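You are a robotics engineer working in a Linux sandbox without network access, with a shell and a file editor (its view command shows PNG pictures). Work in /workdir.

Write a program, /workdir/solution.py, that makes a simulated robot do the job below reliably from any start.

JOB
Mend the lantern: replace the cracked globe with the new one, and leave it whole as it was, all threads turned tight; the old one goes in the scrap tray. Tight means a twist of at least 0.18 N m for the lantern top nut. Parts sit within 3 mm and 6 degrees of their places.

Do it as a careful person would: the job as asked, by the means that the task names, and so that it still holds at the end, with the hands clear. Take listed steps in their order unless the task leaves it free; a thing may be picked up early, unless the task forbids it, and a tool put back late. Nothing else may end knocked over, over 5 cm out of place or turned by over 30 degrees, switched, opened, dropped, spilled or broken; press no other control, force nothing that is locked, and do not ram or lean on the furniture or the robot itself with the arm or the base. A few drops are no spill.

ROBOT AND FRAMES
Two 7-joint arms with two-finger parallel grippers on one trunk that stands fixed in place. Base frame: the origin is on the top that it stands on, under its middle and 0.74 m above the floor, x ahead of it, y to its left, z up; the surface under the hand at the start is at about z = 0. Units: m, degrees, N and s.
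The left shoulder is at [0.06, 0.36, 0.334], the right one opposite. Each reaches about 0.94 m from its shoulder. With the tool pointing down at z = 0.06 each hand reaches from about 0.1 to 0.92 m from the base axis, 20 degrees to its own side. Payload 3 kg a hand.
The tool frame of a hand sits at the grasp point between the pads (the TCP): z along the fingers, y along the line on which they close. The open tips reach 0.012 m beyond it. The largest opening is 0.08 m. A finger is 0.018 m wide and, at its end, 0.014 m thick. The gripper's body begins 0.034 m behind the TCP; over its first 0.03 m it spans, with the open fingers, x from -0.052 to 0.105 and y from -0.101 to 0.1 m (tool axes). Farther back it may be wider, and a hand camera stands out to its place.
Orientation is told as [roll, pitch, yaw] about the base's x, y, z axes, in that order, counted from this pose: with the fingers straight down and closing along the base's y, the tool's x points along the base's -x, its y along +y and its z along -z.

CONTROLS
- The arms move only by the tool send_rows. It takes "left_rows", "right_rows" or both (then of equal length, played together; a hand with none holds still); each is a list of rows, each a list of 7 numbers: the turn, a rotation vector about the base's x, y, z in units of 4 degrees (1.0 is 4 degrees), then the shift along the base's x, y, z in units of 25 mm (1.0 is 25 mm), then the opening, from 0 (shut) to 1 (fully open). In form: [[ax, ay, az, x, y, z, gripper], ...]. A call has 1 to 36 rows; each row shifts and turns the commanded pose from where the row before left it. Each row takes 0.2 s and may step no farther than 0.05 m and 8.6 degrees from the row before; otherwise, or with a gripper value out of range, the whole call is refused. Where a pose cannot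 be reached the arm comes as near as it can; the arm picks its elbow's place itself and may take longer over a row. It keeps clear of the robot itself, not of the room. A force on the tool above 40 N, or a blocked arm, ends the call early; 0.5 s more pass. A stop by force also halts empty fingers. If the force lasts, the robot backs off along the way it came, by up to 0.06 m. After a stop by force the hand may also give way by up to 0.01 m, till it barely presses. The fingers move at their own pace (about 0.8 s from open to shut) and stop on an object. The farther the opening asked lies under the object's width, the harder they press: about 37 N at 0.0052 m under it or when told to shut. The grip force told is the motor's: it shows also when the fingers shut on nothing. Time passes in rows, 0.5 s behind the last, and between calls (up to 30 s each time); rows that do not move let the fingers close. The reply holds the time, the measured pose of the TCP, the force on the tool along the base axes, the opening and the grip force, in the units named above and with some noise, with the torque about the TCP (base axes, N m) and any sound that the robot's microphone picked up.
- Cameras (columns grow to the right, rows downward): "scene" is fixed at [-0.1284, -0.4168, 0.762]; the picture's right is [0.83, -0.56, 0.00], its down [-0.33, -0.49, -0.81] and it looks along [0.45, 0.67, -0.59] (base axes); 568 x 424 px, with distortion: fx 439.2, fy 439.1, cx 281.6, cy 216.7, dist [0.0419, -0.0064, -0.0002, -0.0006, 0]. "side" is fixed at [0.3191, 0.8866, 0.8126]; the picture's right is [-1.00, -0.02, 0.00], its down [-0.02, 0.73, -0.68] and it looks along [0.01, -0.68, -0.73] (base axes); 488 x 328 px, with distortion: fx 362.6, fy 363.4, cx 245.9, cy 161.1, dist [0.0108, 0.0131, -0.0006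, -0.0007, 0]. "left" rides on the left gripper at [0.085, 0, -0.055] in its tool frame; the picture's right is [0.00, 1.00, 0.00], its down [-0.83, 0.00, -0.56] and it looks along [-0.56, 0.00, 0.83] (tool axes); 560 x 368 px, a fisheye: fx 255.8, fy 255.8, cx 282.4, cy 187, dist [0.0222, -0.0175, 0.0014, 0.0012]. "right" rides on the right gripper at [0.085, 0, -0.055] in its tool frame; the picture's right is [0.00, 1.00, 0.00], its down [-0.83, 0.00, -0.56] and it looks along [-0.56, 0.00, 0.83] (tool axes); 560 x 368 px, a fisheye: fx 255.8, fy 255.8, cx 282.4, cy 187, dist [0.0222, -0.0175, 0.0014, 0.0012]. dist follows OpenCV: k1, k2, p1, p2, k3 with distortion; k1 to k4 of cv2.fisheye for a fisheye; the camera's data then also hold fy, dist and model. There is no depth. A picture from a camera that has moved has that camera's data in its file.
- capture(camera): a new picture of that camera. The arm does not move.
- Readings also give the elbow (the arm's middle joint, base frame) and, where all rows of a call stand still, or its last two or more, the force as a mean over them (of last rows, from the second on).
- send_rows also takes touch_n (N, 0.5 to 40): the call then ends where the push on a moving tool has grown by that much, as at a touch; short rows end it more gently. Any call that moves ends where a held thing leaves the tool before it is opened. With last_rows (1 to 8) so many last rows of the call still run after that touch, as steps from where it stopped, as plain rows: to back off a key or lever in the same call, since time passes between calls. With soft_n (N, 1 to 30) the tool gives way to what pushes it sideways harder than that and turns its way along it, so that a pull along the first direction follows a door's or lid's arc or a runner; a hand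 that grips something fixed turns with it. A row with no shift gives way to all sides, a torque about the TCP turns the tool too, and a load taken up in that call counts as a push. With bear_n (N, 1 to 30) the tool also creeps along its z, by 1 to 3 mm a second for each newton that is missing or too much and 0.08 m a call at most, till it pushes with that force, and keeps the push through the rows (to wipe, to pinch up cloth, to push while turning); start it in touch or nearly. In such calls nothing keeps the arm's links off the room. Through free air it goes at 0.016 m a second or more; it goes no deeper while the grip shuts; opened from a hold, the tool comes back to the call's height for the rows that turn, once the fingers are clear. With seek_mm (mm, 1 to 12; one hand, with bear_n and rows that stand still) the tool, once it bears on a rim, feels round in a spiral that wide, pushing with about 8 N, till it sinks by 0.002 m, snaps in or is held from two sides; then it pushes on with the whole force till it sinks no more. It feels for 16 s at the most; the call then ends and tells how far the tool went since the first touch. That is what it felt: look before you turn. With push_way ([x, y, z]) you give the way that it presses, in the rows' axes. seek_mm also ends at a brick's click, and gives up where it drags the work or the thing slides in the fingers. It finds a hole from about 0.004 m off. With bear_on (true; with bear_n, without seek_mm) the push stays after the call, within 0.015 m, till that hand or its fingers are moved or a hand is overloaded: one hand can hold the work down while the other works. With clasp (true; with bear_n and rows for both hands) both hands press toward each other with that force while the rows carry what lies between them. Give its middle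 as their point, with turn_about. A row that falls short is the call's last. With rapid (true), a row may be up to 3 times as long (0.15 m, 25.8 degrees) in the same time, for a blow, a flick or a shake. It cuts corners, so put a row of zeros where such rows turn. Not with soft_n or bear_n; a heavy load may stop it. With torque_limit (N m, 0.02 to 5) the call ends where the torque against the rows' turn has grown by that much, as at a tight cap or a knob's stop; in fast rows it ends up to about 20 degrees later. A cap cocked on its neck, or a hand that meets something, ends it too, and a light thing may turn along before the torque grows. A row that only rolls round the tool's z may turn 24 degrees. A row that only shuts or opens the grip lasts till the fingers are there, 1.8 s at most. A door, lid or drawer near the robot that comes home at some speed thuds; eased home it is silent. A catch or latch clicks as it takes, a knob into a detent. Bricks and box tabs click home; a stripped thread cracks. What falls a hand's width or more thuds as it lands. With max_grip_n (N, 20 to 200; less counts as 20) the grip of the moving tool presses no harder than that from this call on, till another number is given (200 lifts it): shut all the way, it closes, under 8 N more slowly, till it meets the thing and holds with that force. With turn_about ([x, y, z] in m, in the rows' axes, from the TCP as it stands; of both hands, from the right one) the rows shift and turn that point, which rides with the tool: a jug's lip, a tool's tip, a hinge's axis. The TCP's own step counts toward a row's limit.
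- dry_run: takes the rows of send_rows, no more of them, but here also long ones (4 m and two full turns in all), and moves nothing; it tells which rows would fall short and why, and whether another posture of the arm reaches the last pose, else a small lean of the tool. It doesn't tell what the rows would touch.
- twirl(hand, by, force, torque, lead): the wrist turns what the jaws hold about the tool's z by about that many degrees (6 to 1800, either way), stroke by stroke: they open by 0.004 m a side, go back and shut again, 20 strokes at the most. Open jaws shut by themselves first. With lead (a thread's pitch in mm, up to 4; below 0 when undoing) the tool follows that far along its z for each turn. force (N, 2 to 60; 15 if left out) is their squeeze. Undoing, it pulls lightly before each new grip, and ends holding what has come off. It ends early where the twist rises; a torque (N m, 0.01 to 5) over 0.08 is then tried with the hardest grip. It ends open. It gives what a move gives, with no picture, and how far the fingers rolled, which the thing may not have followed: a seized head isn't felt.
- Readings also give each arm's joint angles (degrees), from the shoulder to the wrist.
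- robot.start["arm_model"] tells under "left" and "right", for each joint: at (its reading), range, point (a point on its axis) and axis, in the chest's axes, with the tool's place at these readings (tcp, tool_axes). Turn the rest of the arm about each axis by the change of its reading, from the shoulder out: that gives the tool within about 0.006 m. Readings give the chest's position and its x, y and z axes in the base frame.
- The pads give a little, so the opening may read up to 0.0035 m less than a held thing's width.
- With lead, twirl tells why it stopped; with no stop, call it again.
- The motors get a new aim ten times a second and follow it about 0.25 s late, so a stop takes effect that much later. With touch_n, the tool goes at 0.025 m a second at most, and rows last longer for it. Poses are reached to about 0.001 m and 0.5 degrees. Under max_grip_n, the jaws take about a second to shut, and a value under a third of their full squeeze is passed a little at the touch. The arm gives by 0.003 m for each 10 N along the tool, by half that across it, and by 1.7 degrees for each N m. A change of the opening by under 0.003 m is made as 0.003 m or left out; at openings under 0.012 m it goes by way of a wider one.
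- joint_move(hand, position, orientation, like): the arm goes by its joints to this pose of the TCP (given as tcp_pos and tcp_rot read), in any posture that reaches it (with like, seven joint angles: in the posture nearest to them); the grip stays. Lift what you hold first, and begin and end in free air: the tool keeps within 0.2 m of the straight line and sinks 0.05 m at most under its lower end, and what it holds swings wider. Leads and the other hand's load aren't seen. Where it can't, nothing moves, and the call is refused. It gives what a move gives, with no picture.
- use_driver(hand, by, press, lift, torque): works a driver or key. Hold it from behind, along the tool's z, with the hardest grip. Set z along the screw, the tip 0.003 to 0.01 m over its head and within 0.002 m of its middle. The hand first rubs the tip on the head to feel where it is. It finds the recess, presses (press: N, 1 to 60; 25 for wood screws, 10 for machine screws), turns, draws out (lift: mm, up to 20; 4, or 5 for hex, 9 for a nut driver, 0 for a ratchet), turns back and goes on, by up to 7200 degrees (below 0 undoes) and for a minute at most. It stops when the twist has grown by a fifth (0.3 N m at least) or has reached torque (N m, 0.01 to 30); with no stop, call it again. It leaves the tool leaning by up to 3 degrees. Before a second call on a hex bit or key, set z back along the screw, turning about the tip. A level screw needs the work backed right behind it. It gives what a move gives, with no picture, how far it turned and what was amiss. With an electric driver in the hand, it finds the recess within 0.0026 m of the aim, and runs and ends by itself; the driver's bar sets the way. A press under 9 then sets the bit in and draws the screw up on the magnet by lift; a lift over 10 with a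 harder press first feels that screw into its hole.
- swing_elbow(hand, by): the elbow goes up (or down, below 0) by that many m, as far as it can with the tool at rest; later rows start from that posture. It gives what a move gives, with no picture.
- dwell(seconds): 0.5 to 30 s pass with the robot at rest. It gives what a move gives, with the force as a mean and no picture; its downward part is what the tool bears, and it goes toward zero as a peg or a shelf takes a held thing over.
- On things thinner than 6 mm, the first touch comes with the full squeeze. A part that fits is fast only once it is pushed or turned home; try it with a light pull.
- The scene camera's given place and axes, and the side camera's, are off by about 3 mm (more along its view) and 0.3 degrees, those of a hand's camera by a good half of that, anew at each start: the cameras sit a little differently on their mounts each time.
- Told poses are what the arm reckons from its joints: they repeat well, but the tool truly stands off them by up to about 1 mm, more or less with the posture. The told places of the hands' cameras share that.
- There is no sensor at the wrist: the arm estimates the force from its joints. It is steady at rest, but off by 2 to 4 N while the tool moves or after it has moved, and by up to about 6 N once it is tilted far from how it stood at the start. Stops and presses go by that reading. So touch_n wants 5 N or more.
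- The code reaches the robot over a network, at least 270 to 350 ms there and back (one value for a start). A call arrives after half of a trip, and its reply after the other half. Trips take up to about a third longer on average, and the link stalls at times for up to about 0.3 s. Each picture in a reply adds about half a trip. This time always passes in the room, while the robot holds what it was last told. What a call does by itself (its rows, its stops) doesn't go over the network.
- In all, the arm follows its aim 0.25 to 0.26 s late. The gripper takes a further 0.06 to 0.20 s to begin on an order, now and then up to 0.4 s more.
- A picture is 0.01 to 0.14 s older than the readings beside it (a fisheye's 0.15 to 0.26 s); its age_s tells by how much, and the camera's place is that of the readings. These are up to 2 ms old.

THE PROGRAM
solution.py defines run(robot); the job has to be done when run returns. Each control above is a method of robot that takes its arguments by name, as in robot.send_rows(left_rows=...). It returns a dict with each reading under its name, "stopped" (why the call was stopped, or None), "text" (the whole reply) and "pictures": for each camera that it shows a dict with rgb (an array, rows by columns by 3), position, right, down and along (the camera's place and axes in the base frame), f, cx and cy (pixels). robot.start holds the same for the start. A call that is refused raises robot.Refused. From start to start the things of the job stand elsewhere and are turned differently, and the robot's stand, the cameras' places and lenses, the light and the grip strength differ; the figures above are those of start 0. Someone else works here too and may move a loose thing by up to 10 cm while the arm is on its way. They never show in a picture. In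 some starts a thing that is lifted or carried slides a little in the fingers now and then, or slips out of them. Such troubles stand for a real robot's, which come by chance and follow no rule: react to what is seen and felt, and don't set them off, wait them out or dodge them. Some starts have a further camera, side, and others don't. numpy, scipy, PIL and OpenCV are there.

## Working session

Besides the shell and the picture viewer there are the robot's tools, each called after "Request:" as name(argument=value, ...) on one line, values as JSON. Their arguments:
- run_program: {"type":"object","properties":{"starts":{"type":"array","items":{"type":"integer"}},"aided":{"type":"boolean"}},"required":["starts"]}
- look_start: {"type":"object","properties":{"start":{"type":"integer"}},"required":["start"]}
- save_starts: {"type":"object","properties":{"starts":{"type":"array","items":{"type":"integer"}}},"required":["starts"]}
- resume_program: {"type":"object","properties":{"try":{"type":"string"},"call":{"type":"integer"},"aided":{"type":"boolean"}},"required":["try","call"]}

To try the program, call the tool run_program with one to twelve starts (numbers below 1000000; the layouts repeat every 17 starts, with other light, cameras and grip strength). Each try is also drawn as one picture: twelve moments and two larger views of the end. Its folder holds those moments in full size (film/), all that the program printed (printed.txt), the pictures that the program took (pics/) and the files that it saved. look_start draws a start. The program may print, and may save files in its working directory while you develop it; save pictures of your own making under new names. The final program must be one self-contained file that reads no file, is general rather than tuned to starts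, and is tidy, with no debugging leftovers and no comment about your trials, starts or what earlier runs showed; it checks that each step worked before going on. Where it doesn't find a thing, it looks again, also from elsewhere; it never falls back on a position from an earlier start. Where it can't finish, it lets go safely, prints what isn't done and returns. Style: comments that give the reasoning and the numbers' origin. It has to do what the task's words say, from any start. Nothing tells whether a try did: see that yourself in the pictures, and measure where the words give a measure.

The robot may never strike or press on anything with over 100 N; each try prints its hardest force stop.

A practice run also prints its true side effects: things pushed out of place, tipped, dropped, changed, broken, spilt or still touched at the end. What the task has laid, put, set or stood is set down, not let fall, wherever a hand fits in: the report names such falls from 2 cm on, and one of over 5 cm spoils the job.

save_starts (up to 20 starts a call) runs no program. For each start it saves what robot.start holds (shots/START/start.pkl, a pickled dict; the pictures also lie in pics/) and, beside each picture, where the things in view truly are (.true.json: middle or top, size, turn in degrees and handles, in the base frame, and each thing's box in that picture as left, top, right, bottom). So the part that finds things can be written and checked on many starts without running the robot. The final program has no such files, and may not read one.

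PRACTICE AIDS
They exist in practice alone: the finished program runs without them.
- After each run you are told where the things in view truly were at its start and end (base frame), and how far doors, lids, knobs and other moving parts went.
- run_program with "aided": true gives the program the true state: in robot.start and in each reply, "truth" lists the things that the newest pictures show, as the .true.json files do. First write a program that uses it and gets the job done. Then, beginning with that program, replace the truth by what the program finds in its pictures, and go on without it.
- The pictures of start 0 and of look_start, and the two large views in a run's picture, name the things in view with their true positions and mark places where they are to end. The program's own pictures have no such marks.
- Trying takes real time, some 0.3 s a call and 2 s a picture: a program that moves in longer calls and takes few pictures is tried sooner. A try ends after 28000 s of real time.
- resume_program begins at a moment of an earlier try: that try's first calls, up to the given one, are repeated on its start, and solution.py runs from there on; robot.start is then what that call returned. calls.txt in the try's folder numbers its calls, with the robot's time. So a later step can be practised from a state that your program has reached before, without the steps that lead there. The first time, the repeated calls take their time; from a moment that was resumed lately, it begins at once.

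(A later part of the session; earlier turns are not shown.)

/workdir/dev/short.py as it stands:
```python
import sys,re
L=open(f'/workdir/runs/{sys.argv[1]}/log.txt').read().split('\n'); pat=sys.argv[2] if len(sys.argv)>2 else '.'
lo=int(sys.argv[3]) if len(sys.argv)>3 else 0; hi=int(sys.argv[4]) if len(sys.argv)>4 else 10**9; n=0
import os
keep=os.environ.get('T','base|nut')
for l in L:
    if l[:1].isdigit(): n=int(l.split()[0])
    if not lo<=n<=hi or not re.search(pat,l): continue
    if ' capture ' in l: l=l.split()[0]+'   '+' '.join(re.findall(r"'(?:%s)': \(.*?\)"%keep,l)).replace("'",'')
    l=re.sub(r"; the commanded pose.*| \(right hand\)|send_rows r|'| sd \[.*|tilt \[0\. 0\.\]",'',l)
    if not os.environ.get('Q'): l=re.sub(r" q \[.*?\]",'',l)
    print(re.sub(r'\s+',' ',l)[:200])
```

```bash
cd /workdir; cat src/e_bench* src/f_sight*
```

```text
class Bench:
    """What stands where, and how the working arm gets about without touching it."""

    def __init__(self, robot):
        readings = dict(robot.start)
        self.robot = robot
        self.arm, self.other = Arm(robot, readings, "left"), Arm(robot, readings, "right")
        self.room = Room()
        self.things = {}      # name: Body, of everything that is not in the hand
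        self.stack = []       # the names of the parts on the lantern, bottom to top
        self.askew = False    # the top one is not surely in its seat, and must come off again
        self.missing = None   # the name of a thing that is not where it was
        self.held = None      # the name of the part in the hand
        self.in_hand = None   # its Body in the tool's frame
        self.held_width = 0.0
        self.chosen = []      # the poses that the present step has chosen
        self.shunned = []     # those of steps that went wrong
        self.awkward = []     # places on the table that have proved too cramped
        self.wrong_arm = False   # the working arm has found no way, and is to hand over

    @property
    def load(self):
        return self.in_hand.carried_to(*self.arm.pose)

    def bodies(self, *but):
        return [body for name, body in self.things.items() if name not in but]

    def clearance(self, poses, joints, opening, ignore=()):
        """The least gap that the hand, its load and the forearm keep to anything else."""
        hand = hand_spheres(opening)
        if self.held:
            hull = self.in_hand.hull()
            hand = np.vstack([hand, np.column_stack([hull, np.zeros(len(hull))])])
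        spheres = np.vstack([np.column_stack([place + hand[:, :3] @ axes.T, hand[:, 3]]) for place, axes in poses]
                            + [self.arm.link_spheres(angles) for angles in joints])
        middles, radii = spheres[:, :3], spheres[:, 3]
        others = self.other.link_spheres(self.other.joints, whole=True)
        gaps = [self.room.gap(middles),
                # The robot itself keeps its arms some 20 mm apart.
                (np.linalg.norm(middles[:, None] - others[:, :3], axis=-1) - others[:, 3] - 0.02).min(1),
                np.where(radii > 12.5 * MM, middles[:, 2], 1.0)]   # only the fingers may go down to the table
        gaps += [body.gap(middles) for body in self.bodies(*ignore)]
        return (np.min(gaps, 0) - radii).min()

    def rate(self, pose, rise, opening, ignore=()):
        """How well the hand can come straight down to a pose from `rise` above it, from 0 to 2:
        by the room left in the joints (full marks at 25 degrees) and round the hand (at 40 mm).
        Below 0 if it will not do."""
        poses = [(pose[0] + share * rise * UP, pose[1]) for share in (0, 0.4, 1)]
        joints, margin = [None], 25.0
        for place, axes in poses:
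            angles, room = self.arm.inverse(place, axes, joints[-1])
            joints.append(angles)
            margin = min(margin, room)
            if margin < 4:
                return -1.0
        gap = self.clearance(poses, joints[1:], opening, ignore)
        return margin / 25 + min(gap / 0.04, 1) if gap > 3 * MM else -1.0

    def gap_along(self, way):
        return self.clearance(way, [self.arm.inverse(*pose)[0] for pose in way[::3]], self.arm.opening)

    def climb(self, pose, height, lean):
        """A clear way from a pose up to a height, or None. It leans so much away from the other arm,
        whose shoulder overhangs its foot. Where that would graze something or overstretch the
        arm, it leans to another side instead, by preference towards the arm's own shoulder."""
        arm, (place, axes) = self.arm, pose
        away = (place - self.other.shoulder) * [1, 1, 0]
        sides = [lean * unit(away) * (np.linalg.norm(away) < 0.35)]
        sides += [far * level(arm.bearing(place) + veer) for far in (0.4, 1) for veer in (180, 120, -120, 60, -60, 0)]
        # Where there is little room to begin with, in the joints or round the hand, it only must not get less.
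        margin, gap = min(arm.inverse(*pose)[1] - 1, 10), min(self.gap_along([pose]) - MM, 5 * MM)
        for side in sides:
            way = arm.way([pose, (place + (height - place[2]) * (UP + side), axes)])
            if arm.inverse(*way[-1])[1] > margin and self.gap_along(way) > gap:
                return way
        return None

    def routes(self, place, axes):
        """Ways to a pose, each as (up, across, down): across at the lowest height that keeps 20 mm
        from everything. Later ones lean their ups and downs, or go by a handy midway point."""
        arm, start = self.arm, self.arm.aim[0]
        midway = arm.shoulder + 0.45 * unit((start + place - 2 * arm.shoulder) * [1, 1, 0])
        midway_axes = turn(np.radians(arm.bearing(midway) + arm.mid_twist + 90 - heading_of(axes[:, 1])) * UP) @ axes
        for lean, detour in [(0, False), (0.4, False), (0, True), (0.4, True), (1, False), (1, True)]:
            for height in np.arange(max(start[2], place[2]), 0.52, 0.025):
                up, down = self.climb(arm.aim, height, lean), self.climb((place, axes), height, lean)
                if not (up and down):
                    break
                across = arm.way([up[-1], *[(np.r_[midway[:2], height], midway_axes)] * detour, down[-1]])
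                if self.gap_along(across) > 0.02:
                    yield up, across, down[::-1]
                    break

    def go(self, place, axes, onward=None):
        """Go to a pose through free air, and make sure that the arm can go on from there to the
        place `onward`. Gives False, with the hand somewhere in free air, if it cannot.

        The elbow drifts on a long way, so the way is tried out and gone piece by piece."""
        arm = self.arm
        for up, across, down in self.routes(place, axes):
            pieces = [up] + [across[first:first + 19] for first in range(0, len(across) - 1, 18)] + [down]
            if not arm.can_follow(up + pieces[1][1:]):
                continue
            for piece in pieces:
                if piece is not up:
                    arm.raise_elbow()
                way = [arm.aim] + piece[1:]
                beyond = arm.way([way[-1], (onward, axes)])[1:] if piece is down and onward is not None else []
                moves = np.abs(np.array(arm.rows(way))[:, :6]).max() > 0.03
                if (moves or beyond) and piece is not up and not arm.can_follow(way + beyond):
                    return False
                if moves:
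                    close = piece is down and self.clearance(way, [], arm.opening) < 0.02
                    self.check(arm.send(arm.rows(way), **({"touch_n": 12} if close else {})))
            return True
        return False

    def hover(self, poses, rise, opening, ignore=()):
        """Bring the hand to `rise` above the best of these poses, and give that pose. Less
        turning counts as a little better, and each mishap in a like pose as clearly worse."""
        arm = self.arm

        def drawbacks(place, axes):
            mishaps = sum(np.linalg.norm(place - a) < 0.03 and np.linalg.norm(turn_between(axes, r)) < 0.45
                          for a, r in self.shunned)
            return abs(arm.twist(place, axes) - arm.twist(*arm.aim)) / 900 + 0.6 * mishaps

        worths = [self.rate(pose, rise, opening, ignore) for pose in poses]
        ranked = sorted((drawbacks(*poses[i]) - worth, i) for i, worth in enumerate(worths) if worth > 0)
        for _, i in ranked[:6]:
            place, axes = poses[i]
            self.chosen.append(poses[i])
            if self.go(place + rise * UP, axes, onward=place):
                return place, axes
        raise NoWay(f"the {arm.side} hand finds no clear way to {np.round(poses[0][0], 2)}")

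    def check(self, stopped, touch=False):
        """After a move: the load must still be held, and only an expected touch may have stopped it."""
        if self.held and ("left the tool" in (stopped or "") or self.arm.opening < self.held_width - 5 * MM):
            name, self.held = self.held, None
            self.things[name] = Body(PARTS[name].shape, self.load.middle * [1, 1, 0])
            self.missing = name
            raise Unfinished(f"the {name} slipped out of the fingers")
        if stopped and not (touch and "force" in stopped):
            raise Unfinished(f"the hand was stopped: {stopped}")

    def move(self, place=None, axes=None, **options):
        self.check(self.arm.move(place, axes, **options))

    def rise(self, height, step=0.01):
        self.move(self.arm.aim[0] + height * UP, step=step)

    def free_spots(self, radius, near):
        """Bare places on the table for a thing of this radius, the handiest first."""
        spots = Plan(near, 0.5, 0.02).points(0.0).reshape(-1, 3)
        low, high = (np.min([self.room.gap(points)] + [body.gap(points) for body in self.bodies()], 0)
                     for points in (spots + 8 * MM * UP, spots + 0.12 * UP))
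        reach, apart = (np.linalg.norm((spots - arm.shoulder)[:, :2], axis=1) for arm in (self.arm, self.other))
        # The open fingers want some 60 mm beside the thing, the palm and camera 160 mm round it, and a
        # slanted wrist 380 mm from the other arm; an arm is at ease 0.42 to 0.62 m from its shoulder.
        lacks = [0.06 + radius - low, 0.16 - high, 0.38 - apart, abs(reach - 0.52) - 0.1]
        lacks += [abs(apart - 0.52) - 0.1] * self.wrong_arm
        lacks += [0.1 - np.linalg.norm((spots - place)[:, :2], axis=1) for place in self.awkward]
        cost = np.linalg.norm(spots - near, axis=1) + 4 * np.maximum(lacks, 0).sum(0)
        cost[low < radius + 0.025] = np.inf
        for _ in range(12):
            if np.isfinite(cost.min()):
                spot = spots[cost.argmin()]
                cost[np.linalg.norm(spots - spot, axis=1) < 0.05] = np.inf
                yield spot

    def station(self, bearing, distance, height=0.38):
        """A pose high over the table with the camera looking down: so far from the shoulder, in
        a direction counted from straight ahead towards the other arm."""
        heading = self.arm.sense * bearing
        return self.arm.shoulder * [1, 1, 0] + distance * level(heading) + height * UP, tool_axes(heading, 27)

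    def untwist(self):
        """The shoulder may turn over as the elbow drifts, after which the elbow cannot be raised
        fully. High over the table the arm can go back to its usual posture."""
        if abs(self.arm.joints[2]) > np.pi / 2 and self.go(*self.station(0, 0.45, 0.45)):
            self.arm.change_posture(self.arm.inverse(*self.arm.pose)[0])

    def change_arms(self):
        """Put the working arm away and take the other. Stretched up and back to its own side,
        an arm takes the least room from the other one."""
        self.go(*self.station(-15, 0.42, 0.42))
        if self.arm.tcp[2] < 0.35 or not any(self.arm.change_posture(np.radians([back, 20, 0, 30, 0, 130, 0]))
                                             for back in (-120, -90, -60)):
            raise NoWay(f"the {self.arm.side} arm cannot make way")
        self.arm, self.other = self.other, self.arm
        if self.arm.tcp[2] > 0.55 and not self.arm.change_posture(self.arm.inverse(*self.station(0, 0.45, 0.45))[0]):
            raise NoWay(f"the {self.arm.side} arm cannot come back")
RESTING = [0.01, 0.01, 0.6 * MM, 0, 0, 0]   # a fit's slack for a thing on its support; z for the arm's own error
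ROLLING = [0.01, 0.01, 0.6 * MM, 0, 0, 0.25]   # for a tube on its side, which may also point anywhere
ON_ROD = [0.3 * MM, 0.3 * MM, 4 * MM, 0, 0, 0]   # for a part whose hole runs up and down the rod
AROUND = [0 * UP] + [5 * MM * level(heading) for heading in (0, 90, 180, 270)]

# What each thing looks like from above, as (cue, height, inner and outer radius, weight).
LOOKS = {
    "base": [("teal", 0.04, 0.04, 0.055, 1.0), ("teal", 0.03, 0.07, 0.08, -0.5)],
    "nut": [("yellow", 0.012, 0, 0.011, 1.0), ("yellow", 0.012, 0.025, 0.035, -1.0)],
    "hood": [("teal", 0.006, 0.008, 0.04, 1.0), ("teal", 0.006, 0.05, 0.06, -1.0)],
    "ring": [("grey", 0.021, 0.005, 0.02, 1.0), ("grey", 0.012, 0.04, 0.05, -1.0)],
    "old globe": [("soot", 0.035, 0, 0.026, 1.0), ("soot", 0.035, 0.06, 0.07, -1.0)],
    "new globe": [("line", 0.07, 0.0255, 0.028, 1.0), ("line", 0.07, 0, 0.021, -0.7),
                  ("line", 0.07, 0.033, 0.04, -0.5)],
    "lying globe": [("glass", 0.028, 0, 0.026, 1.0), ("glass", 0.028, 0.05, 0.06, -1.0)],
}
# Where to look from, as (bearing, distance): the first four cover the middle of the table.
STATIONS = [(30, 0.51), (50, 0.4), (62, 0.6), (47, 0.67), (0, 0.4), (0, 0.65), (28, 0.76), (-30, 0.45), (80, 0.42)]
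# Close looks at the lantern, as (height, twist, slant); the first, high one shows what stands round it.
ROUND_LANTERN = [(0.29, 0, 0), (0.245, -115, 0), (0.25, -45, 35), (0.24, -25, 0), (0.24, 65, 0), (0.24, 135, 0),
                 (0.25, 95, 30)]


class Lookout(Bench):
    """Finding things, and keeping track of them."""

    def __init__(self, robot):
        super().__init__(robot)
        self.overview = []   # the first pictures of the whole table

    def look(self):
        view = self.arm.look()
        self.room.carve(view)
        return view

    def in_the_way(self, *but):
        return self.bodies(*but) + ([self.load] if self.held else [])

    @property
    def lantern(self):
        return self.things["base"].foot

    def lantern_parts(self):
        """What a fit of the lantern goes by: not the nut, whose height varies, nor a globe, which has play."""
        return ["base"] + [name for name in self.stack if name in ("ring", "hood")]

    def shift_lantern(self, foot):
        shift = foot - self.lantern
        for name in ["base", *self.stack]:
            self.things[name] = self.things[name].shifted(shift)

    def seat_of(self, name):
        return self.lantern + PARTS[name].seat * UP

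    def seated(self, name):
        return resting(name, self.seat_of(name))

    def in_tray(self, place):
        """Whether a place is over the tray's floor, however the tray is turned."""
        return "tray" in self.things and np.linalg.norm((place - self.things["tray"].foot)[:2]) < 0.06

    def survey(self):
        """Look the table over with both hands' cameras, and find the lantern and the tray."""
        for picture in self.robot.start["pictures"].values():
            if picture.get("model") != "fisheye":
                self.room.carve(View(picture))
        self.go(*self.station(-15, 0.42, 0.42))
        views = [self.look()]
        self.change_arms()
        self.stack = ["old globe", *MENDED[1:]]
        self.things["base"] = Body(BASE, 0 * UP)
        self.things.update({name: self.seated(name) for name in self.stack})
        self.find("base", views)
        self.find("tray", views)
        self.overview = views

    def tour(self, poses):
        """Pictures from those of these poses that the hand can get to."""
        for pose in poses:
            if self.rate(pose, 0, self.arm.opening) > 0 and self.go(*pose):
                yield self.look()

    def look_round(self, place):
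        """Pictures of a place from four sides, from just above the tallest thing."""
        over = np.r_[place[:2], Room.TALLEST + 0.025]
        headings = self.arm.bearing(over) + self.arm.mid_twist + np.array([-135, -45, 45, 135])
        return self.tour([(over - 0.08 * level(heading), tool_axes(heading)) for heading in headings])

    def find(self, name, views):
        """Find a thing anywhere, in the last five of these pictures; station after station adds one."""
        stations = self.tour([self.station(*station) for station in STATIONS])
        while len(views) < 5 or not self.spot(name, views[-5:], Plan(), afar=True):
            views.append(next(stations, None))
            if views[-1] is None:
                raise NoWay(f"the {name} is nowhere to be seen")
        self.room.forget(self.things[name].middle, self.things[name].shape.radius + 0.02)

    def search(self):
        """Find the missing thing: near where it last was, or else anywhere on the table."""
        last = self.things[self.missing].middle
        views = list(self.look_round(last))
        if not (views and self.spot(self.missing, views, Plan(last, 0.2))):
            self.find(self.missing, [])
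        self.missing = None

    def slid(self, name, views, bodies):
        """These guesses at a part, each slid onto the edges near it; the likeliest first."""
        scans = [scan(views, body, self.in_the_way(name)) for body in bodies]
        return [body for _, body in sorted(scans, key=lambda one: -one[0])]

    def guesses(self, name, views, plan):
        """Where and how a thing may be, as (bodies, slack) to fit. Its colours place it well on the
        bare table, but up to 20 mm off if it is see-through or stands next to something."""
        def places(look):
            return [place + TRAY_FLOOR * self.in_tray(place) * UP
                    for _, place in plan.peaks(plan.score(views, LOOKS[look]), 0.3)]

        if name == "base":
            parts = [self.things[part] for part in self.lantern_parts()]
            return [([body.shifted(place - self.lantern) for body in parts], RESTING) for place in places(name)]
        upright = [resting(name, place) for place in places(name)]
        guesses = [([body], RESTING) for body in upright + self.slid(name, views, upright)[:2]]
        if "globe" in name:
            lying = [resting(name, place, heading) for heading in range(0, 180, 12)
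                     for place in places("lying globe" if name == "new globe" else name)[:3]]
            guesses += [([body], ROLLING) for body in self.slid(name, views, lying)[:4]]
        last = self.things.get(name)   # a slip is noticed up to 0.1 m farther along the hand's way
        if last and np.linalg.norm((last.foot - self.lantern)[:2]) < 0.12 and all(
                PARTS[part].seat < PARTS[name].seat for part in self.stack if part != name):
            dropped_on = self.seated(name).shifted(THREAD_LENGTH * UP * (name == "nut"))
            guesses.append(([dropped_on], RESTING if "globe" in name else ON_ROD))
        return guesses

    def spot(self, name, views, plan, afar=False):
        """Look for a thing on a part of the table; gives whether it was found. Clutter reaches
        a weight of about 1.5 at most, so what shows only faintly from afar gets a closer look."""
        if name == "tray":
            middle = find_tray(views)
            if middle is not None:
                self.things[name] = Body(TRAY, middle)
            return middle is not None
        others = self.in_the_way(name, *(["base", *self.stack] if name == "base" else []))
        fits = [fit(views, bodies, slack, others=others, reaches=(12, 8, 4, 2.5, 2))
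                for bodies, slack in self.guesses(name, views, plan)]
        if name != "base":   # a part is either beside the lantern, or on it and no lower than its seat
            fits = [one for one in fits if np.linalg.norm((one.body.middle - self.lantern)[:2]) > BASE.radius
                    or one.body.foot[2] > PARTS[name].seat - 2.5 * MM]
        found = max(fits, key=lambda one: (min(one.weight, 2), one.share), default=None)
        if found and afar and 0.8 < found.weight < 3:
            return self.spot(name, views + list(self.look_round(found.body.middle)), Plan(found.body.middle, 0.1))
        if found is None or found.weight < 2:
            return False
        if name == "base":
            self.shift_lantern(found.body.foot)
        else:
            dropped_on = bool(found.body.middle[2] > 0.08)
            self.askew = dropped_on or (self.askew and name not in self.stack)   # it may have caught on an edge
            self.things[name] = found.body
            self.stack = [part for part in self.stack if part != name] + [name] * dropped_on
        return True

    def lose(self, name):
        self.missing = name
        raise Unfinished(f"the {name} is not where it was")

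    def sight_lantern(self, view):
        names = self.lantern_parts()
        found = best_fit([view], [self.things[name].shifted(-self.lantern[2] * UP) for name in names], RESTING, AROUND,
                         others=self.in_the_way(*names), reaches=(12, 6, 3, 2))
        if not found.sure():
            self.lose("base")
        self.shift_lantern(found.body.foot)

    def sight(self, name, view, slack=RESTING):
        """Fit a part anew, near where it should be. Streaks in a lying globe's glass would catch
        a wide search for edges, so there the outline is first slid into place as a whole."""
        body, shifts, reaches = self.things[name], np.array(AROUND), (12, 6, 3, 2)
        if body.lying:
            turned = [resting(name, body.sole, heading_of(body.axis) + degrees) for degrees in range(-6, 7, 3)]
            body, slack, shifts, reaches = self.slid(name, [view], turned)[0], ROLLING, 0.4 * shifts, reaches[1:]
        found = best_fit([view], [body], slack, shifts, others=self.in_the_way(name), reaches=reaches)
        if not found.sure(0.4 if body.shape.clear else 0.55):   # a pale line is lost against anything pale
            self.lose(name)
        self.things[name] = found.body
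        return found.body

    def calibrate(self):
        """Find how the working hand's camera truly sits. Seen from all sides and at a slant, the
        lantern only stands in one and the same place if the camera's error is allowed for."""
        arm = self.arm
        middle = arm.bearing(self.lantern) + arm.mid_twist
        views = list(self.tour([(self.lantern + height * UP, tool_axes(middle + twist, slant))
                                for height, twist, slant in ROUND_LANTERN]))
        if len(views) < 3:
            raise NoWay("the hand cannot get round the lantern")
        names = self.lantern_parts()
        found = fit(views, [self.things[name] for name in names], RESTING, others=self.in_the_way(*names),
                    reaches=(12, 8, 4, 2.5, 2, 2), mount=arm.mount)
        if not found.sure():
            arm.mount.error = np.zeros(6)
            self.lose("base")
        arm.mount.known = True
        self.shift_lantern(found.body.foot)
```

```bash
cd /workdir; cat src/g_hands* src/h_nut*
```

```text
# Where to try next when a part comes down on an edge, in mm forward and sideways from the hand:
# once more as it is, then on a grid as fine as a hole's lead-in (some 1.3 mm). One camera judges
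# sideways twice as well as along its view, so the grid is longer that way.
PECKS = [(0, 0), (0, 0), (1.3, 0), (-1.3, 0), (0, 1.3), (0, -1.3), (2.6, 0), (-2.6, 0),
         (1.6, 1.5), (-1.6, -1.5), (1.6, -1.5), (-1.6, 1.5), (3.9, 0), (-3.9, 0), (0, 2.7), (0, -2.7)]
# Where a load may have slid to between the pads, in mm forward and up; they cover 24 mm of a globe.
SLIDES = [(0, -down) for down in range(0, 25, 3)] + [(4, 0), (-4, 0), (4, -4), (-4, -4)]


class Handler(Lookout):
    """Taking parts up and setting them down."""

    def __init__(self, robot):
        super().__init__(robot)
        self.fumbled = False   # the load must be set down and taken anew
        self.misfit = None     # the name of a part that did not go into its seat

    @property
    def slant(self):
        """The hand's slant at which its load stands upright; a tube held by its ends lies at any."""
        x, y, z = self.in_hand.axis
        return 0.0 if y > 0.7 else np.degrees(np.arctan2(x, -z))

    @property
    def level_axes(self):
        """Forward, along the jaws' line of closing, and up."""
        across = self.arm.axes[:, 1]
        return np.column_stack([np.cross(across, UP), across, UP])

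    def clear_of_rod(self, height):
        """How far something at this height on the lantern must rise to be well over the rod."""
        return max(ROD_TOP + 0.022 - height, 0.03)

    def grips(self, name, slants):
        """Poses for the hand round a standing part, from all sides. At any slant the fingertips'
        lowest corner (12 mm beyond the TCP, 9 mm beside it) is as high as in the proper grip."""
        def dip(slant):
            return (12 * np.cos(np.radians(slant)) + 9 * abs(np.sin(np.radians(slant)))) * MM

        place = self.things[name].sole + (PARTS[name].grip - dip(PARTS[name].slant)) * UP
        return [(place + dip(slant) * UP, tool_axes(heading, slant))
                for slant in slants for heading in self.arm.headings(place)]

    def proper_grips(self, name):
        """A lying globe is taken near either end with the hand leaning over that end. A quarter turn
        then stands it up, and at 48 degrees the hand has as much room over the table before as after."""
        body = self.things[name]
        if not body.lying:
            return self.grips(name, [PARTS[name].slant])
        return [(body.middle + (PARTS[name].grip - body.shape.height / 2) * way, tool_axes(heading_of(way), 48))
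                for way in (body.axis, -body.axis)]

    def other_grips(self, name):
        """Grips that need less room. A lying globe is then taken by the rims of its two ends."""
        body = self.things[name]
        if not body.lying:
            return self.grips(name, {-25, -12, 0, 15, 30, 45} - {PARTS[name].slant})
        turns = [tool_axes(heading_of(body.axis) + side, slant) for side in (-90, 90) for slant in (0, 25, 45)]
        return [(body.middle - 26 * MM * axes[:, 2], axes) for axes in turns]

    def width_across(self, name, axes):
        """A part's width between jaws with these axes."""
        body = self.things[name]
        return body.shape.height if abs(body.axis @ axes[:, 1]) > 0.7 else PARTS[name].width

    def look_over(self, name, grips):
        """Open over a part and see where exactly it is; gives the TCP's place for the grip."""
        arm, on_lantern = self.arm, name in self.stack
        arm.asked = min(PARTS[name].width + 0.026, 0.08)
        rise = max(0.05, on_lantern * self.clear_of_rod(grips[0][0][2] - 0.012))
        place, axes = self.hover(grips, rise, arm.asked, ["base", *self.stack] if on_lantern else [name])
        expected, view = self.things[name], self.look()
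        if on_lantern:
            self.sight_on_lantern(name, view)
        else:
            self.sight(name, view)
        body, spin = self.things[name], np.eye(3)
        if body.lying:
            spin = turn(np.radians(heading_of(body.axis) - heading_of(expected.axis)) * UP)
            self.move(axes=spin @ axes)
        return body.middle + spin @ (place - expected.middle)

    def sight_on_lantern(self, name, view):
        """Fit the lantern and its top part; gives how high that stands over its seat. The new
        globe's rim does not show against the pale gallery, but the gallery holds it within 3 mm."""
        self.sight_lantern(view)
        if name != "new globe":
            self.sight(name, view, RESTING if name == "old globe" else ON_ROD)
        return self.things[name].foot[2] - self.seat_of(name)[2]

    def close_on(self, name, place, force=None):
        """Come straight down round a part and close. The pads give, so a right grip reads up to
        3.5 mm under the part's width."""
        self.move(np.r_[place[:2], self.arm.aim[0][2]])
        self.move(place, step=5 * MM, touch_n=8)
        self.arm.grip(0, force or PARTS[name].force)
        if abs(self.arm.opening - self.width_across(name, self.arm.axes) + MM) > 3 * MM:
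            raise Unfinished(f"the fingers missed the {name}")

    def take_up(self, name):
        """Note how the gripped part sits in the hand, and lift it clear."""
        arm, on_lantern = self.arm, name in self.stack
        body = self.things.pop(name).seen_from(*arm.pose)
        self.stack = [part for part in self.stack if part != name]
        self.askew, self.fumbled = self.askew and not on_lantern, False
        # The jaws have centred it and squared it to their line of closing. A tube's top is the end at the palm.
        by_ends = abs(body.axis[1]) > 0.7
        axis = np.eye(3)[1] if by_ends else -np.sign(body.axis[2]) * unit(body.axis * [1, 0, 1])
        self.in_hand = Body(body.shape, body.middle * [1, 0, 1] - body.shape.height / 2 * axis, axis)
        self.held, self.held_width = name, arm.opening
        self.sight_load(self.look(), [2 * MM, MM, MM], SLIDES[:1])
        self.rise(self.clear_of_rod(self.load.foot[2]) if on_lantern else 0.03, step=6 * MM)

    def sight_load(self, view, slack=(3 * MM, MM, 3 * MM), slides=SLIDES):
        """Fit the load anew; it may have slid to any side between the pads."""
        axes = self.level_axes
        found = best_fit([view], [self.load], [*slack, 0, 0, 0], [axes @ [x, 0, z] * MM for x, z in slides],
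                         frame=axes, others=self.bodies(), reaches=(8, 4, 2.5, 2))
        if found.sure():
            self.in_hand = found.body.seen_from(*self.arm.pose)

    def landing(self, foot, axes):
        """Where the TCP is when the load rests on a place."""
        return foot - self.in_hand.carried_to(0 * UP, axes).sole

    def bring(self, foot, rise, ignore=()):
        """Hold the load as it is to rest, `rise` over a place for it, and look at both."""
        landings = [tool_axes(heading, self.slant) for heading in self.arm.headings(foot)]
        self.hover([(self.landing(foot, axes), axes) for axes in landings], rise, self.arm.opening, ignore)
        view = self.look()
        self.sight_load(view)
        return view

    def lower(self, foot):
        """Bring the load over a place and down until it touches; gives how high over the place that was."""
        arm = self.arm
        place = self.landing(foot, arm.aim[1])
        self.move(np.r_[place[:2], arm.aim[0][2]])
        self.check(arm.move(place - 5 * MM * UP, step=2 * MM, touch_n=6), touch=True)
        return self.load.sole[2] - foot[2]

    def let_go(self, height, rise=0.05):
        """Open, leaving the load on a support of this height, and rise from it."""
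        name, body = self.held, self.load
        self.arm.grip(self.held_width + 0.025)
        self.held = None
        self.things[name] = resting(name, np.r_[body.sole[:2], height], heading_of(body.axis) if body.lying else None)
        self.rise(rise)

    def set_down(self, foot):
        """Stand the load on the level place under it. A touch that comes too early is tried again,
        since the force's reading wavers. If it comes twice at the same height, the load has slid
        down between the pads; if that is more than they cover, something is in the way."""
        name, before = self.held, np.inf
        for _ in range(4):
            height = self.lower(foot)
            if height < 8 * MM or before - MM < height < 25 * MM:
                break
            before = height
        else:
            self.awkward.append(foot)
            raise Unfinished(f"the {name} met something on its way down")
        self.let_go(foot[2], 0.05 if self.slant > -20 else 0.12)   # a low camera has to get over the rim to see it
        self.sight(name, self.look())

    def put_aside(self):
        for spot in self.free_spots(self.in_hand.shape.radius, self.lantern):
            try:
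                self.bring(spot, 0.03)
            except NoWay:
                continue
            return self.set_down(spot)
        raise NoWay(f"there is no room for the {self.held}")

    def scrap(self):
        """Stand the old globe in the middle of the tray, if the tray's floor still shows all round it."""
        middle = self.things["tray"].foot + TRAY_FLOOR * UP
        view = self.bring(middle, 0.05, ["tray"])
        floor = middle + 0.04 * np.array([level(heading) for heading in range(0, 360, 10)])
        floor = floor[view.visible(floor, [Body(SOLID_GLOBE, self.load.foot, self.load.axis)])]
        if len(floor) and sample(colours(view)["yellow"], view.project(floor)).mean() < 0.7:
            self.lose("tray")
        self.set_down(middle)

    def seat(self):
        """Put the load on the lantern. It is let go only where it has sunk to its seat's height:
        on an edge it would stand at least 4 mm higher."""
        name = self.held
        loose = THREAD_LENGTH * (name == "nut")
        rise = self.clear_of_rod(self.seat_of(name)[2] + loose)
        self.sight_lantern(self.bring(self.seat_of(name) + loose * UP, rise, ["base", *self.stack]))
        foot = self.seat_of(name) + loose * UP
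        for peck in PECKS:
            if abs(self.lower(foot + self.level_axes[:, :2] @ peck * MM)) < 2.2 * MM:
                break
            self.rise(4 * MM)
            self.sight_load(self.look())
        else:
            # If a fresh grip has not helped either, the fault lies with the part underneath.
            self.askew = self.misfit == name and bool(self.stack)
            self.misfit, self.fumbled = name, True
            raise Unfinished(f"the {name} does not go into its seat")
        self.stack.append(name)
        self.misfit, self.askew = None, True
        self.let_go(foot[2], max(0.05, self.clear_of_rod(self.arm.tcp[2] - 0.012)))
        self.things[name] = self.seated(name).shifted(loose * UP)
        if abs(self.sight_on_lantern(name, self.look()) - loose) > 3 * MM:
            raise Unfinished(f"the {name} sits askew")
        self.things[name], self.askew = self.seated(name).shifted(loose * UP), False
PITCH = MM
TIGHT = 0.18          # N m, as the task asks
PRESS = 20            # N; the lantern is so light that without a press it would turn with the nut
TURNING_GRIP = 18.5 * MM   # the TCP over the nut's foot: the pads may slide 5 mm before they meet the hood


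class NutRunner(Handler):
    """Undoing and tightening the nut, in strokes of the wrist that press the lantern onto the table."""

    def __init__(self, robot):
        super().__init__(robot)
        self.tight = False

    def sweep(self):
        """The ends of the widest range of headings in which the hand is free to turn the nut."""
        place, headings = self.seat_of("nut") + PARTS["nut"].grip * UP, self.arm.headings(self.lantern)
        free = [self.rate((place, tool_axes(heading)), 0.04, 0.04, ["base", *self.stack]) > 0 for heading in headings]
        labels, count = ndimage.label(free)
        widest = max((headings[labels == label] for label in range(1, count + 1)), key=len, default=[])
        if len(widest) < 7:
            raise NoWay("the hand has no room to turn the nut")
        return widest[0], widest[-1]

    def sight_nut(self, heading):
        """Look at the nut from just over it; gives how far it stands over its seat, to about 1 mm."""
        self.arm.asked = 0.042
        self.untwist()
        if not self.go(self.seat_of("nut") + 0.06 * UP, tool_axes(heading)):
            raise NoWay("the hand cannot get over the nut")
        return self.sight_on_lantern("nut", self.look())

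    def grip_nut(self, height, force):
        """Close on the rod's axis, with the TCP so high over the nut's foot."""
        self.close_on("nut", np.r_[self.lantern[:2], self.things["nut"].foot[2] + height], force)

    def release_nut(self):
        self.check(self.arm.bear(0))
        self.arm.grip(0.042)
        self.rise(0.04)

    def stroke(self, degrees):
        self.check(self.arm.bear(PRESS) or self.arm.bear(PRESS, degrees, PITCH * degrees / 360))

    def ease(self, degrees, force):
        """Turn by a few degrees under the press. Where the nut resists, the pads slip round it and
        so slide down, which takes the press away; then the grip is first taken anew."""
        arm = self.arm
        if arm.tcp[2] < self.things["nut"].foot[2] + TURNING_GRIP - 2.5 * MM:
            self.check(arm.bear(0))
            arm.grip(0.032)
            self.grip_nut(TURNING_GRIP, force)
            self.check(arm.bear(PRESS))
        self.check(arm.bear(PRESS, degrees))

    def break_loose(self):
        """The pads may slip by 30 degrees before they bite, and the thread binds over 30 more."""
        self.grip_nut(TURNING_GRIP, 200)
        self.check(self.arm.bear(PRESS))
        for _ in range(12):
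            self.ease(7, 200)
        self.release_nut()

    def nut_is_free(self):
        """Lift the nut a little and see whether the lantern stays behind; if not, set both back."""
        lift, names = 6 * MM, self.lantern_parts()
        self.rise(lift, step=2 * MM)
        found = best_fit([self.look()], [self.things[name] for name in names], ON_ROD, [0 * UP, lift * UP],
                         others=self.bodies(*names), reaches=(6, 3, 2))
        if found.sure(0.45) and found.body.foot[2] - self.lantern[2] < lift / 2:
            return True
        self.rise(-lift, step=2 * MM)
        self.release_nut()
        return False

    def take_nut_off(self):
        """Undo what is left of the thread and a turn more; after that, half a turn at a
        time. More would be no better: a nut that is turned on and on over the thread's end binds."""
        first, last = self.sweep()
        self.tight = False
        left = THREAD_LENGTH - max(self.sight_nut(first), 0)
        if left > THREAD_LENGTH - 2 * MM:
            self.break_loose()
            self.sight_nut(first)
        for degrees in (360 * (left / PITCH + 1) if left > MM else 0, 180, 180, 180):
            strokes = int(np.ceil(degrees / (last - first)))
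            for _ in range(strokes):
                self.grip_nut(TURNING_GRIP, 200)
                self.stroke(degrees / strokes)
                self.release_nut()
                self.sight_nut(first)
            self.grip_nut(PARTS["nut"].grip, 200)
            if self.nut_is_free():
                self.things["nut"] = Body(NUT, self.arm.tcp - PARTS["nut"].grip * UP)
                return self.take_up("nut")
            self.sight_nut(first)
        raise Unfinished("the nut does not come off")

    def turn_home(self, degrees, force):
        """Turn the nut on in small steps; gives the twist that it stood at its stop, or None.

        Each reading errs by some 0.08 N m, so one alone proves nothing. The stop is met when readings
        in a row exceed the asked twist by 0.2 N m in all; with a free nut they come to 0.08 at most."""
        self.check(self.arm.bear(PRESS))
        twists = []
        for _ in range(int(degrees / 7)):
            self.ease(-7, force)
            twists.append(self.arm.torque)
            excess = sum(twists) - TIGHT * len(twists)
            if excess > 0.2:
                return np.mean(twists)
            if excess < 0:
                twists = []
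        return None

    def tighten(self):
        """Run the nut down, in long strokes while it is over 2 mm from its seat, until two strokes
        in a row have met its stop. The squeeze is kept to 32 N, so that at the stop the pads slip
        before the lantern does; only if nine turns have not done, the hardest one is used."""
        (first, last), stops = self.sweep(), []
        for turns in np.arange(0, 12, (last - first) / 360):
            height, force = self.sight_nut(last), 32 if turns < 9 else 200
            if len(stops) == 2:
                break
            self.grip_nut(TURNING_GRIP, force)
            if height > 2 * MM and not stops:
                self.stroke(first - last)
            else:
                twist = self.turn_home(last - first, force)
                stops = stops + [twist] if twist else []
            self.release_nut()
        self.tight = len(stops) == 2 and height < 2.5 * MM
        if not self.tight:
            self.askew = True
            raise Unfinished("the nut does not run down to its seat")
        print(f"The nut is tight: it stood a twist of {stops[0]:.2f} and then of {stops[1]:.2f} N m.")
```

```bash
cd /workdir; cat src/i_job*; cat dev/proxy.py dev/trace.py dev/full.py; cat dev/sh.sh; cat dev/t21.py
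```

```text
class Job(NutRunner):
    """The job as a list of what must be true, of which the first that is not gets seen to.
    So after a slip, or when a thing was moved, the work goes on from how things then stand."""

    def __init__(self, robot):
        super().__init__(robot)
        self.inspected = False
        self.trouble = None      # what went wrong in the last step
        self.troubles = []       # all that went wrong so far, in words
        self.changes = 0

    @property
    def scrapped(self):
        return "old globe" in self.things and self.in_tray(self.things["old globe"].middle)

    @property
    def sound(self):
        """Whether all that is on the lantern may stay there."""
        return self.stack == MENDED[:len(self.stack)] and not self.askew

    def next_step(self):
        if self.trouble:
            return self.back_off
        if not self.overview:
            return self.survey
        if self.wrong_arm:
            return self.put_aside if self.held else self.change_arms
        if not self.arm.mount.known and self.missing != "base":
            return self.calibrate
        if self.missing:
            return self.search
        if "new globe" not in (*self.things, self.held):
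            return self.find_new_globe
        if self.held == "old globe":
            return self.scrap if self.slant > -20 else self.put_aside   # any lower, the camera would meet the rim
        if self.held:
            due = self.sound and self.scrapped and self.held == MENDED[len(self.stack)]
            well_held = abs(self.slant - PARTS[self.held].slant) < 8 and not self.fumbled
            return self.seat if due and well_held else self.put_aside
        if self.stack[-1:] == ["nut"] and not self.sound:
            return self.take_nut_off
        if not (self.sound and self.scrapped and self.stack == MENDED):
            return self.pick
        if not self.tight:
            return self.tighten
        return None if self.inspected else self.inspect

    def find_new_globe(self):
        """Its faint outline takes a calibrated camera; nothing is undone before it is found."""
        self.find("new globe", self.overview)

    def change_arms(self):
        self.changes += 1
        if self.changes > 6:
            raise Hopeless("neither arm finds a way")
        super().change_arms()
        self.wrong_arm = False

    def reach_for(self, name):
        """Open over a part, and give the place for the grip. Space that no picture has covered counts
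        as solid, so a look round may make room. If there is still none for the proper grip, any
        other will do to bring the part into the open."""
        try:
            return self.look_over(name, self.proper_grips(name))
        except NoWay:
            list(self.look_round(self.things[name].middle))
        try:
            return self.look_over(name, self.proper_grips(name))
        except NoWay:
            if name in self.stack:
                raise
            self.awkward.append(self.things[name].middle)
        return self.look_over(name, self.other_grips(name))

    def pick(self):
        """Take the next part: off the lantern, for the tray, or for the lantern."""
        name = self.stack[-1] if not self.sound else MENDED[len(self.stack)] if self.scrapped else "old globe"
        self.untwist()
        self.close_on(name, self.reach_for(name))
        self.take_up(name)

    def back_off(self):
        """After a mishap: let go of anything that is not the load, and get clear of the rod."""
        arm, trouble, self.trouble = self.arm, self.trouble, None
        self.wrong_arm = self.wrong_arm or isinstance(trouble, NoWay)
        if arm.tcp[2] < 0.3:
            if not self.held:
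                arm.bear(0)
                arm.grip(arm.opening + 0.016)
            lowest = min(arm.tcp[2] - 0.012, self.load.sole[2] if self.held else 1.0)
            self.rise(self.clear_of_rod(lowest) if np.linalg.norm((arm.tcp - self.lantern)[:2]) < 0.06 else 0.03)

    def inspect(self):
        """A last look at the old globe in the tray, and at the lantern from clear above."""
        self.look_over("old globe", self.grips("old globe", [0, 25, 45]))
        over = self.lantern + (ROD_TOP + 0.1) * UP
        self.hover([(over, tool_axes(heading)) for heading in self.arm.headings(over)], 0, self.arm.opening)
        self.sight_lantern(self.look())
        self.inspected = True

    def work(self):
        """A run without a mishap takes 20 steps; a mishap adds up to 6."""
        for _ in range(90):
            step = self.next_step()
            if step is None:
                return
            self.chosen = []
            try:
                step()
            except Unfinished as trouble:
                if self.troubles.count(str(trouble)) == 4:
                    raise Hopeless(f"again and again {trouble}") from trouble
                print(f"Trying again: {trouble}.")
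                self.troubles.append(str(trouble))
                self.trouble = trouble
                self.shunned += self.chosen
        raise Hopeless("too much went wrong")

    def give_up(self, reason):
        """Set any load down, on a free place or else straight below, and say what is left to do."""
        for step in (self.back_off, self.put_aside, self.set_down_here):
            try:
                if self.held or step == self.back_off:
                    step()
            except Unfinished as trouble:
                print(f"While stopping: {trouble}.")
        left = [f"the {name} is not on the lantern" for name in MENDED if name not in self.stack]
        left += ["the old globe is not in the tray"] * (not self.scrapped) + ["the nut is not tight"] * (not self.tight)
        print(f"Not done, as {reason}: {'; '.join(left) or 'the last check is missing'}.")

    def set_down_here(self):
        self.lower(self.load.sole * [1, 1, 0])
        self.let_go(self.load.sole[2], 0.1)


def run(robot):
    job = Job(robot)
    try:
        job.work()
        print("Done: the lantern is whole with the new globe, and the old globe is in the tray.")
    except Hopeless as reason:
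        job.give_up(reason)
# ---- development only: records calls, pictures and truth ----
import pickle as _pk, time as _time
class Proxy:
    def __init__(s,r):
        s._r=r; s.start=r.start; s.Refused=r.Refused; s.truth={}; s.n=0; s.last=dict(r.start); s.f=open('log.txt','w'); s.tag=''; s._note(r.start); s.fresh={}
    def _note(s,rep):
        s.last.update({k:v for k,v in rep.items() if k.startswith(('left_','right_')) or k=='t'})
        s.fresh={th['name']:th for th in (rep.get('truth') or []) if 'centre' in th}
        s.truth.update(s.fresh)
    def log(s,*a): print(*a,file=s.f,flush=True)
    def __getattr__(s,name):
        def f(**k):
            s.n+=1
            try: rep=getattr(s._r,name)(**k)
            except Exception as e: s.log(s.n,name,'EXC',repr(e)); raise
            s._note(rep); l=s.last
            h=k.get('hand') or k.get('camera') or ('left' if 'left_rows' in k else 'right')
            opts={a:b for a,b in k.items() if not a.endswith('_rows') and a not in('hand','like','position','orientation')}
            extra=' | '.join(x for x in rep['text'].split('\n') if not x.startswith(('left_','right_','chest','t:')) and 'joints allow' not in x and 'stops so far' not in x)
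            if name=='capture':
                _pk.dump(dict(pic=rep['pictures'][h],state={a:b for a,b in l.items() if a not in('pictures','arm_model','truth')},truth=dict(s.truth),fresh=s.fresh),open(f'v{s.n:04d}.pkl','wb'))
                s.log(s.n,'capture',h,{n.split()[-1] if 'globe' not in n else n[:3]:(*[round(x*1e3) for x in t['centre']],int(t['yaw']),t['tilt']) for n,t in s.fresh.items() if n not in('leaflet','potted parsley')})
            elif name=='dry_run': s.log(s.n,'dry',extra[:200])
            else: s.log(s.n,f"t{l['t']}",name,h[0],len(k.get(h+'_rows',[])),opts or '',l[h+'_tcp_pos'],l[h+'_tcp_rot'],'F',l[h+'_force'],'Mz',l[h+'_moment'][2],'w',l[h+'_grip_width'],l[h+'_grip_force'],'q',[round(x) for x in l[h+'_joint angles']],extra[:260])
            return rep
        return f
np.set_printoptions(precision=2,suppress=True,linewidth=200)
_fit=fit; _R=[None]
def fit(views,bodies,slack,*a,**k):
    f=_fit(views,bodies,slack,*a,**k); nm={id(v):n for n,v in globals().items() if isinstance(v,Shape)}
    if _R[0]: _R[0].log('   fit',[nm.get(id(b.shape)) for b in bodies],'dof',int(np.count_nonzero(slack)),'share %.2f'%f.share,f.count,'at',f.body.foot*1e3,'d',(f.body.foot-bodies[0].foot)*1e3,'tilt',np.degrees(f.body.axis[:2]),'sd',f.spread[:3]*1e3)
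    if _R[0]: _F.append(dict(views=[getattr(v,'n',None) for v in views],shapes=[nm.get(id(b.shape)) for b in f.bodies],poses=[(b.foot,b.axis) for b in f.bodies],slack=list(slack),share=f.share,mount=views[0].mount.error.copy(),others=[(nm.get(id(b.shape)),b.foot,b.axis) for b in k.get('others',())]))
    return f
_F=[]
_look=Arm.look
def _lk(s):
    v=_look(s); v.n=_R[0].n; return v
Arm.look=_lk
import traceback as _tb
def traced(robot,body):
    r=Proxy(robot); _R[0]=r
    try: body(r)
    except Exception as e: r.log(_tb.format_exc()); print('EXC',repr(e)[:300])
    _pk.dump(_F,open('fits.pkl','wb'))
_run=run
_next=Job.next_step
def _ns(s):
    st=_next(s); r=_R[0]
    r.log('STEP',getattr(st,'__name__',None),s.arm.side,'held',s.held,'stack',s.stack,'trouble',repr(s.trouble),{n:np.round(b.foot*1e3,1).tolist() for n,b in s.things.items()})
    return st
Job.next_step=_ns
_lower=Job.lower
def _lw(s,foot):
    h=_lower(s,foot); _R[0].log('LOWER',s.held,'%.1f'%(h*1e3),'in_hand',s.in_hand.foot*1e3); return h
Job.lower=_lw
_sn=Job.sight_nut
def _snn(s,h):
    x=_sn(s,h); T=_R[0].truth
    _R[0].log('NUT %.2f'%(x*1e3),*(['true %.1f'%(T['lantern top nut']['centre'][2]*1e3-193.5),'yaw nut %d hood %d base %d'%(T['lantern top nut']['yaw'],T['lantern hood']['yaw'],T['gas lantern base']['yaw']),T['gas lantern base']['centre'][:2]] if 'lantern top nut' in T and 'gas lantern base' in T else [])); return x
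Job.sight_nut=_snn
def run(robot):
    traced(robot,_run)
#!/bin/bash
# sh.sh RUN lo hi [regex]
T="${T:-new}" python3 /workdir/dev/short.py $1 "${4:-^[0-9]|fit|LOWER}" $2 $3 | grep -v 'dry every' | sed -E 's/ tilt \[.*//; s/ F \[[^]]*\] Mz [^ ]*//' | cut -c1-${W:-150}
exec(open('/workdir/dev/use.py').read())
import re,ast
def state(run,start,upto):
    j=replay(run,start,upto); n=0
    for l in open(f'/workdir/runs/{run}/log.txt'):
        if l[:1].isdigit(): n=int(l.split()[0])
        if n>upto: break
        if l.startswith('STEP'): last=l
    m=re.match(r"STEP (\S+) (\w+) held (.*?) stack (\[.*?\]) trouble (.*?) (\{.*)",last)
    if m[2]!=j.arm.side: j.arm,j.other=j.other,j.arm
    j.stack=ast.literal_eval(m[4]); j.things={n:Body({'base':BASE,'tray':TRAY}.get(n) or PARTS[n].shape,np.array(f)*MM) for n,f in ast.literal_eval(m[6]).items()}
    j.arm.aim=j.arm.pose
    return j
def why(j,pose,rise,opening,ignore):
    joints=[None]; mg=99
    poses=[(pose[0]+s*rise*UP,pose[1]) for s in (0,0.4,1)]
    for p,a in poses:
        q,r=j.arm.inverse(p,a,joints[-1]); joints.append(q); mg=min(mg,r)
    return '%d/%d'%(mg,1e3*j.clearance(poses,joints[1:],opening,ignore))
if __name__=='__main__':
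    j=state('028_start61',61,547); print(np.degrees(j.arm.limits).T, np.degrees(j.other.limits).T)
    for sl in (0,15): print(sl,[why(j,p,0.05,0.058,['hood']) for p in j.grips('hood',[sl])])
    a=show_room(j)
    j=state('028_start52',52,519)
    for sl in (-25,-15,0,15,30,45,50): print(sl,[why(j,p,0.05,0.07,['ring']) for p in j.grips('ring',[sl])])
    b=show_room(j)
    j=state('028_start56',56,480); c=show_room(j)
    tile([a,b,c],3)
```

```bash
cd /workdir; cat dev/steps.py; for r in runs/0{29,30,31,32,34}_*; do grep -H "slipped out" $r/printed.txt | sed 's/runs\///; s/\/printed.txt:Trying again://'; done
```

```text
import sys,re
L=open(f'/workdir/runs/{sys.argv[1]}/log.txt').read().split('\n'); n=0; lo=int(sys.argv[2]) if len(sys.argv)>2 else 0; hi=int(sys.argv[3]) if len(sys.argv)>3 else 10**9
out=[]
for l in L:
    if l[:1].isdigit(): n=int(l.split()[0])
    if l.startswith('STEP') and lo<=n<=hi:
        m=re.match(r"STEP (\S+) (\w+) held (.*?) stack (\[.*?\]) trouble (.*?) \{",l)
        out.append('%d %s%s%s%s'%(n,m[1],'' if m[2]=='right' else '(L)','' if m[3]=='None' else ':'+m[3],'' if m[5]=='None' else ' <'+m[5][:60]+'>'))
print(' | '.join(out))
030_start71 the hood slipped out of the fingers.
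030_start72 the old globe slipped out of the fingers.
030_start97 the nut slipped out of the fingers.
031_start72 the nut slipped out of the fingers.
031_start72 the hood slipped out of the fingers.
031_start87 the old globe slipped out of the fingers.
031_start87 the ring slipped out of the fingers.
031_start87 the nut slipped out of the fingers.
031_start96 the new globe slipped out of the fingers.
032_start204 the ring slipped out of the fingers.
032_start212 the hood slipped out of the fingers.
032_start94 the hood slipped out of the fingers.
034_start214 the ring slipped out of the fingers.
034_start217 the hood slipped out of the fingers.
034_start217 the hood slipped out of the fingers.
034_start220 the hood slipped out of the fingers.
034_start220 the ring slipped out of the fingers.
034_start223 the hood slipped out of the fingers.
```

```bash
cd /workdir; python3 dev/steps.py 034_start220 | cut -c1-200 | tail -40; cat dev/use.py; cat dev/t45.py
```

```text
0 survey(L) | 25 calibrate | 61 find_new_globe | 61 take_nut_off | 264 put_aside:nut | 275 pick | 286 put_aside:hood | 289 back_off <Unfinished('the hood slipped out of the fingers')> | 292 search | 3
import glob,pickle,os
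_src=''.join(open(f).read()+'\n\n' for f in sorted(glob.glob('/workdir/src/[a-y]_*.py')))
exec(compile(_src,'src','exec'),globals())
np.set_printoptions(precision=2,suppress=True,linewidth=200)
def rpy2R(rpy): return Rotation.from_euler('xyz',rpy,degrees=True).as_matrix()@FINGERS_DOWN
def ldv(f,mount=None,h='right'):
    d=pickle.load(open(f,'rb')); s=d['state']
    hand=(np.array(s[h+'_tcp_pos']),rpy2R(s[h+'_tcp_rot']),s[h+'_grip_width']) if h+'_tcp_pos' in s else None
    v=View(d['pic'],mount,hand); v.truth=d['truth']; return v
def overlay(v,bodies,others=(),sc=3,pad=12,reach=2,size=None):
    px=[];fo=[]
    for b in bodies:
        p,w,k=outline_points(v,b,[*bodies,*others])
        if len(p): px.append(v.project(p)); f,a,c=find_edges(v,p,w,k,reach); fo.append((np.linalg.norm(f-px[-1],axis=1)<0.8)&(c>6))
    if not px: return cv2.resize(v.rgb[:,:,::-1].astype(np.uint8),(size or 400,size or 400))
    px=np.concatenate(px); ok=np.concatenate(fo); lo=np.maximum(px.min(0)-pad,0).astype(int); hi=(px.max(0)+pad).astype(int)
    im=v.rgb[lo[1]:hi[1],lo[0]:hi[0],::-1].astype(np.uint8)
    if size: sc=size/max(im.shape[:2])
    im=cv2.resize(im,None,fx=sc,fy=sc,interpolation=cv2.INTER_CUBIC)
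    for p,o in zip(px,ok): cv2.circle(im,tuple(np.round(((p-lo+0.5)*sc-0.5)*16).astype(int)),20,(0,255,0) if o else (0,0,255),-1,cv2.LINE_AA,4)
    return im
def tile(ims,cols,out='/workdir/dev/a.png'):
    H=max(i.shape[0] for i in ims); W=max(i.shape[1] for i in ims)
    ims=[cv2.copyMakeBorder(i,0,H-i.shape[0],0,W-i.shape[1],0) for i in ims]
    while len(ims)%cols: ims.append(ims[0]*0)
    cv2.imwrite(out,np.vstack([np.hstack(ims[i:i+cols]) for i in range(0,len(ims),cols)]))
class FakeRobot:
    def __init__(s,start): s.start=start
def replay(run,start,upto=10**9,side='right'):
    """A Job with the room carved from a run's pictures."""
    st=pickle.load(open(f'/workdir/shots/{start%17}/start.pkl','rb')); j=Job(FakeRobot(st))
    for p in st['pictures'].values():
        if p.get('model')!='fisheye': j.room.carve(View(p))
    for f in sorted(glob.glob(f'/workdir/runs/{run}/v*.pkl')):
        if int(f[-8:-4])>upto: break
        d=pickle.load(open(f,'rb')); s=d['state']; h=min(('left','right'),key=lambda h:np.linalg.norm(np.array(s[h+'_tcp_pos'])-d['pic']['position']))
        j.room.carve(ldv(f,None,h)); j.arm.readings.update(s)
    j.arm.aim=j.arm.pose
    for n,k,sh in(('base','gas lantern base',BASE),('new globe','new globe',NEW_GLOBE),('tray','scrap tray',TRAY)):
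        t=d['truth'][k]; j.things[n]=Body(sh,np.array(t['centre'])*[1,1,0]); j.room.forget(j.things[n].foot,sh.radius+0.025)
    return j
def show_room(j):
    j.room.gap(np.zeros((1,3))); H=((j.room.gaps<0)*j.room.points[...,2]).max(2)
    return cv2.resize(cv2.applyColorMap((H/0.28*255).astype(np.uint8)[::-1,::-1],cv2.COLORMAP_JET),None,fx=5,fy=5,interpolation=0)
exec(open('/workdir/dev/use.py').read())
import sys
# t45.py key run:view ...   crops round a thing's true place
key=sys.argv[1]; ims=[]
for a in sys.argv[2:]:
    run,n=a.split(':'); v=ldv(f'/workdir/runs/{run}/v{int(n):04d}.pkl'); t=[t for k,t in v.truth.items() if key in k][0]
    c=v.project(np.array(t['centre'])); d=np.linalg.norm(np.array(t['centre'])-v.told_place); h=max(30,int(0.07*256/d))
    im=cv2.getRectSubPix(v.rgb[:,:,::-1].astype(np.uint8),(2*h,2*h),tuple(map(float,c))); im=cv2.resize(im,(380,380),interpolation=cv2.INTER_CUBIC)
    cv2.putText(im,a[4:],(5,20),0,0.6,(0,255,255),1); ims.append(im)
tile(ims,4)
```

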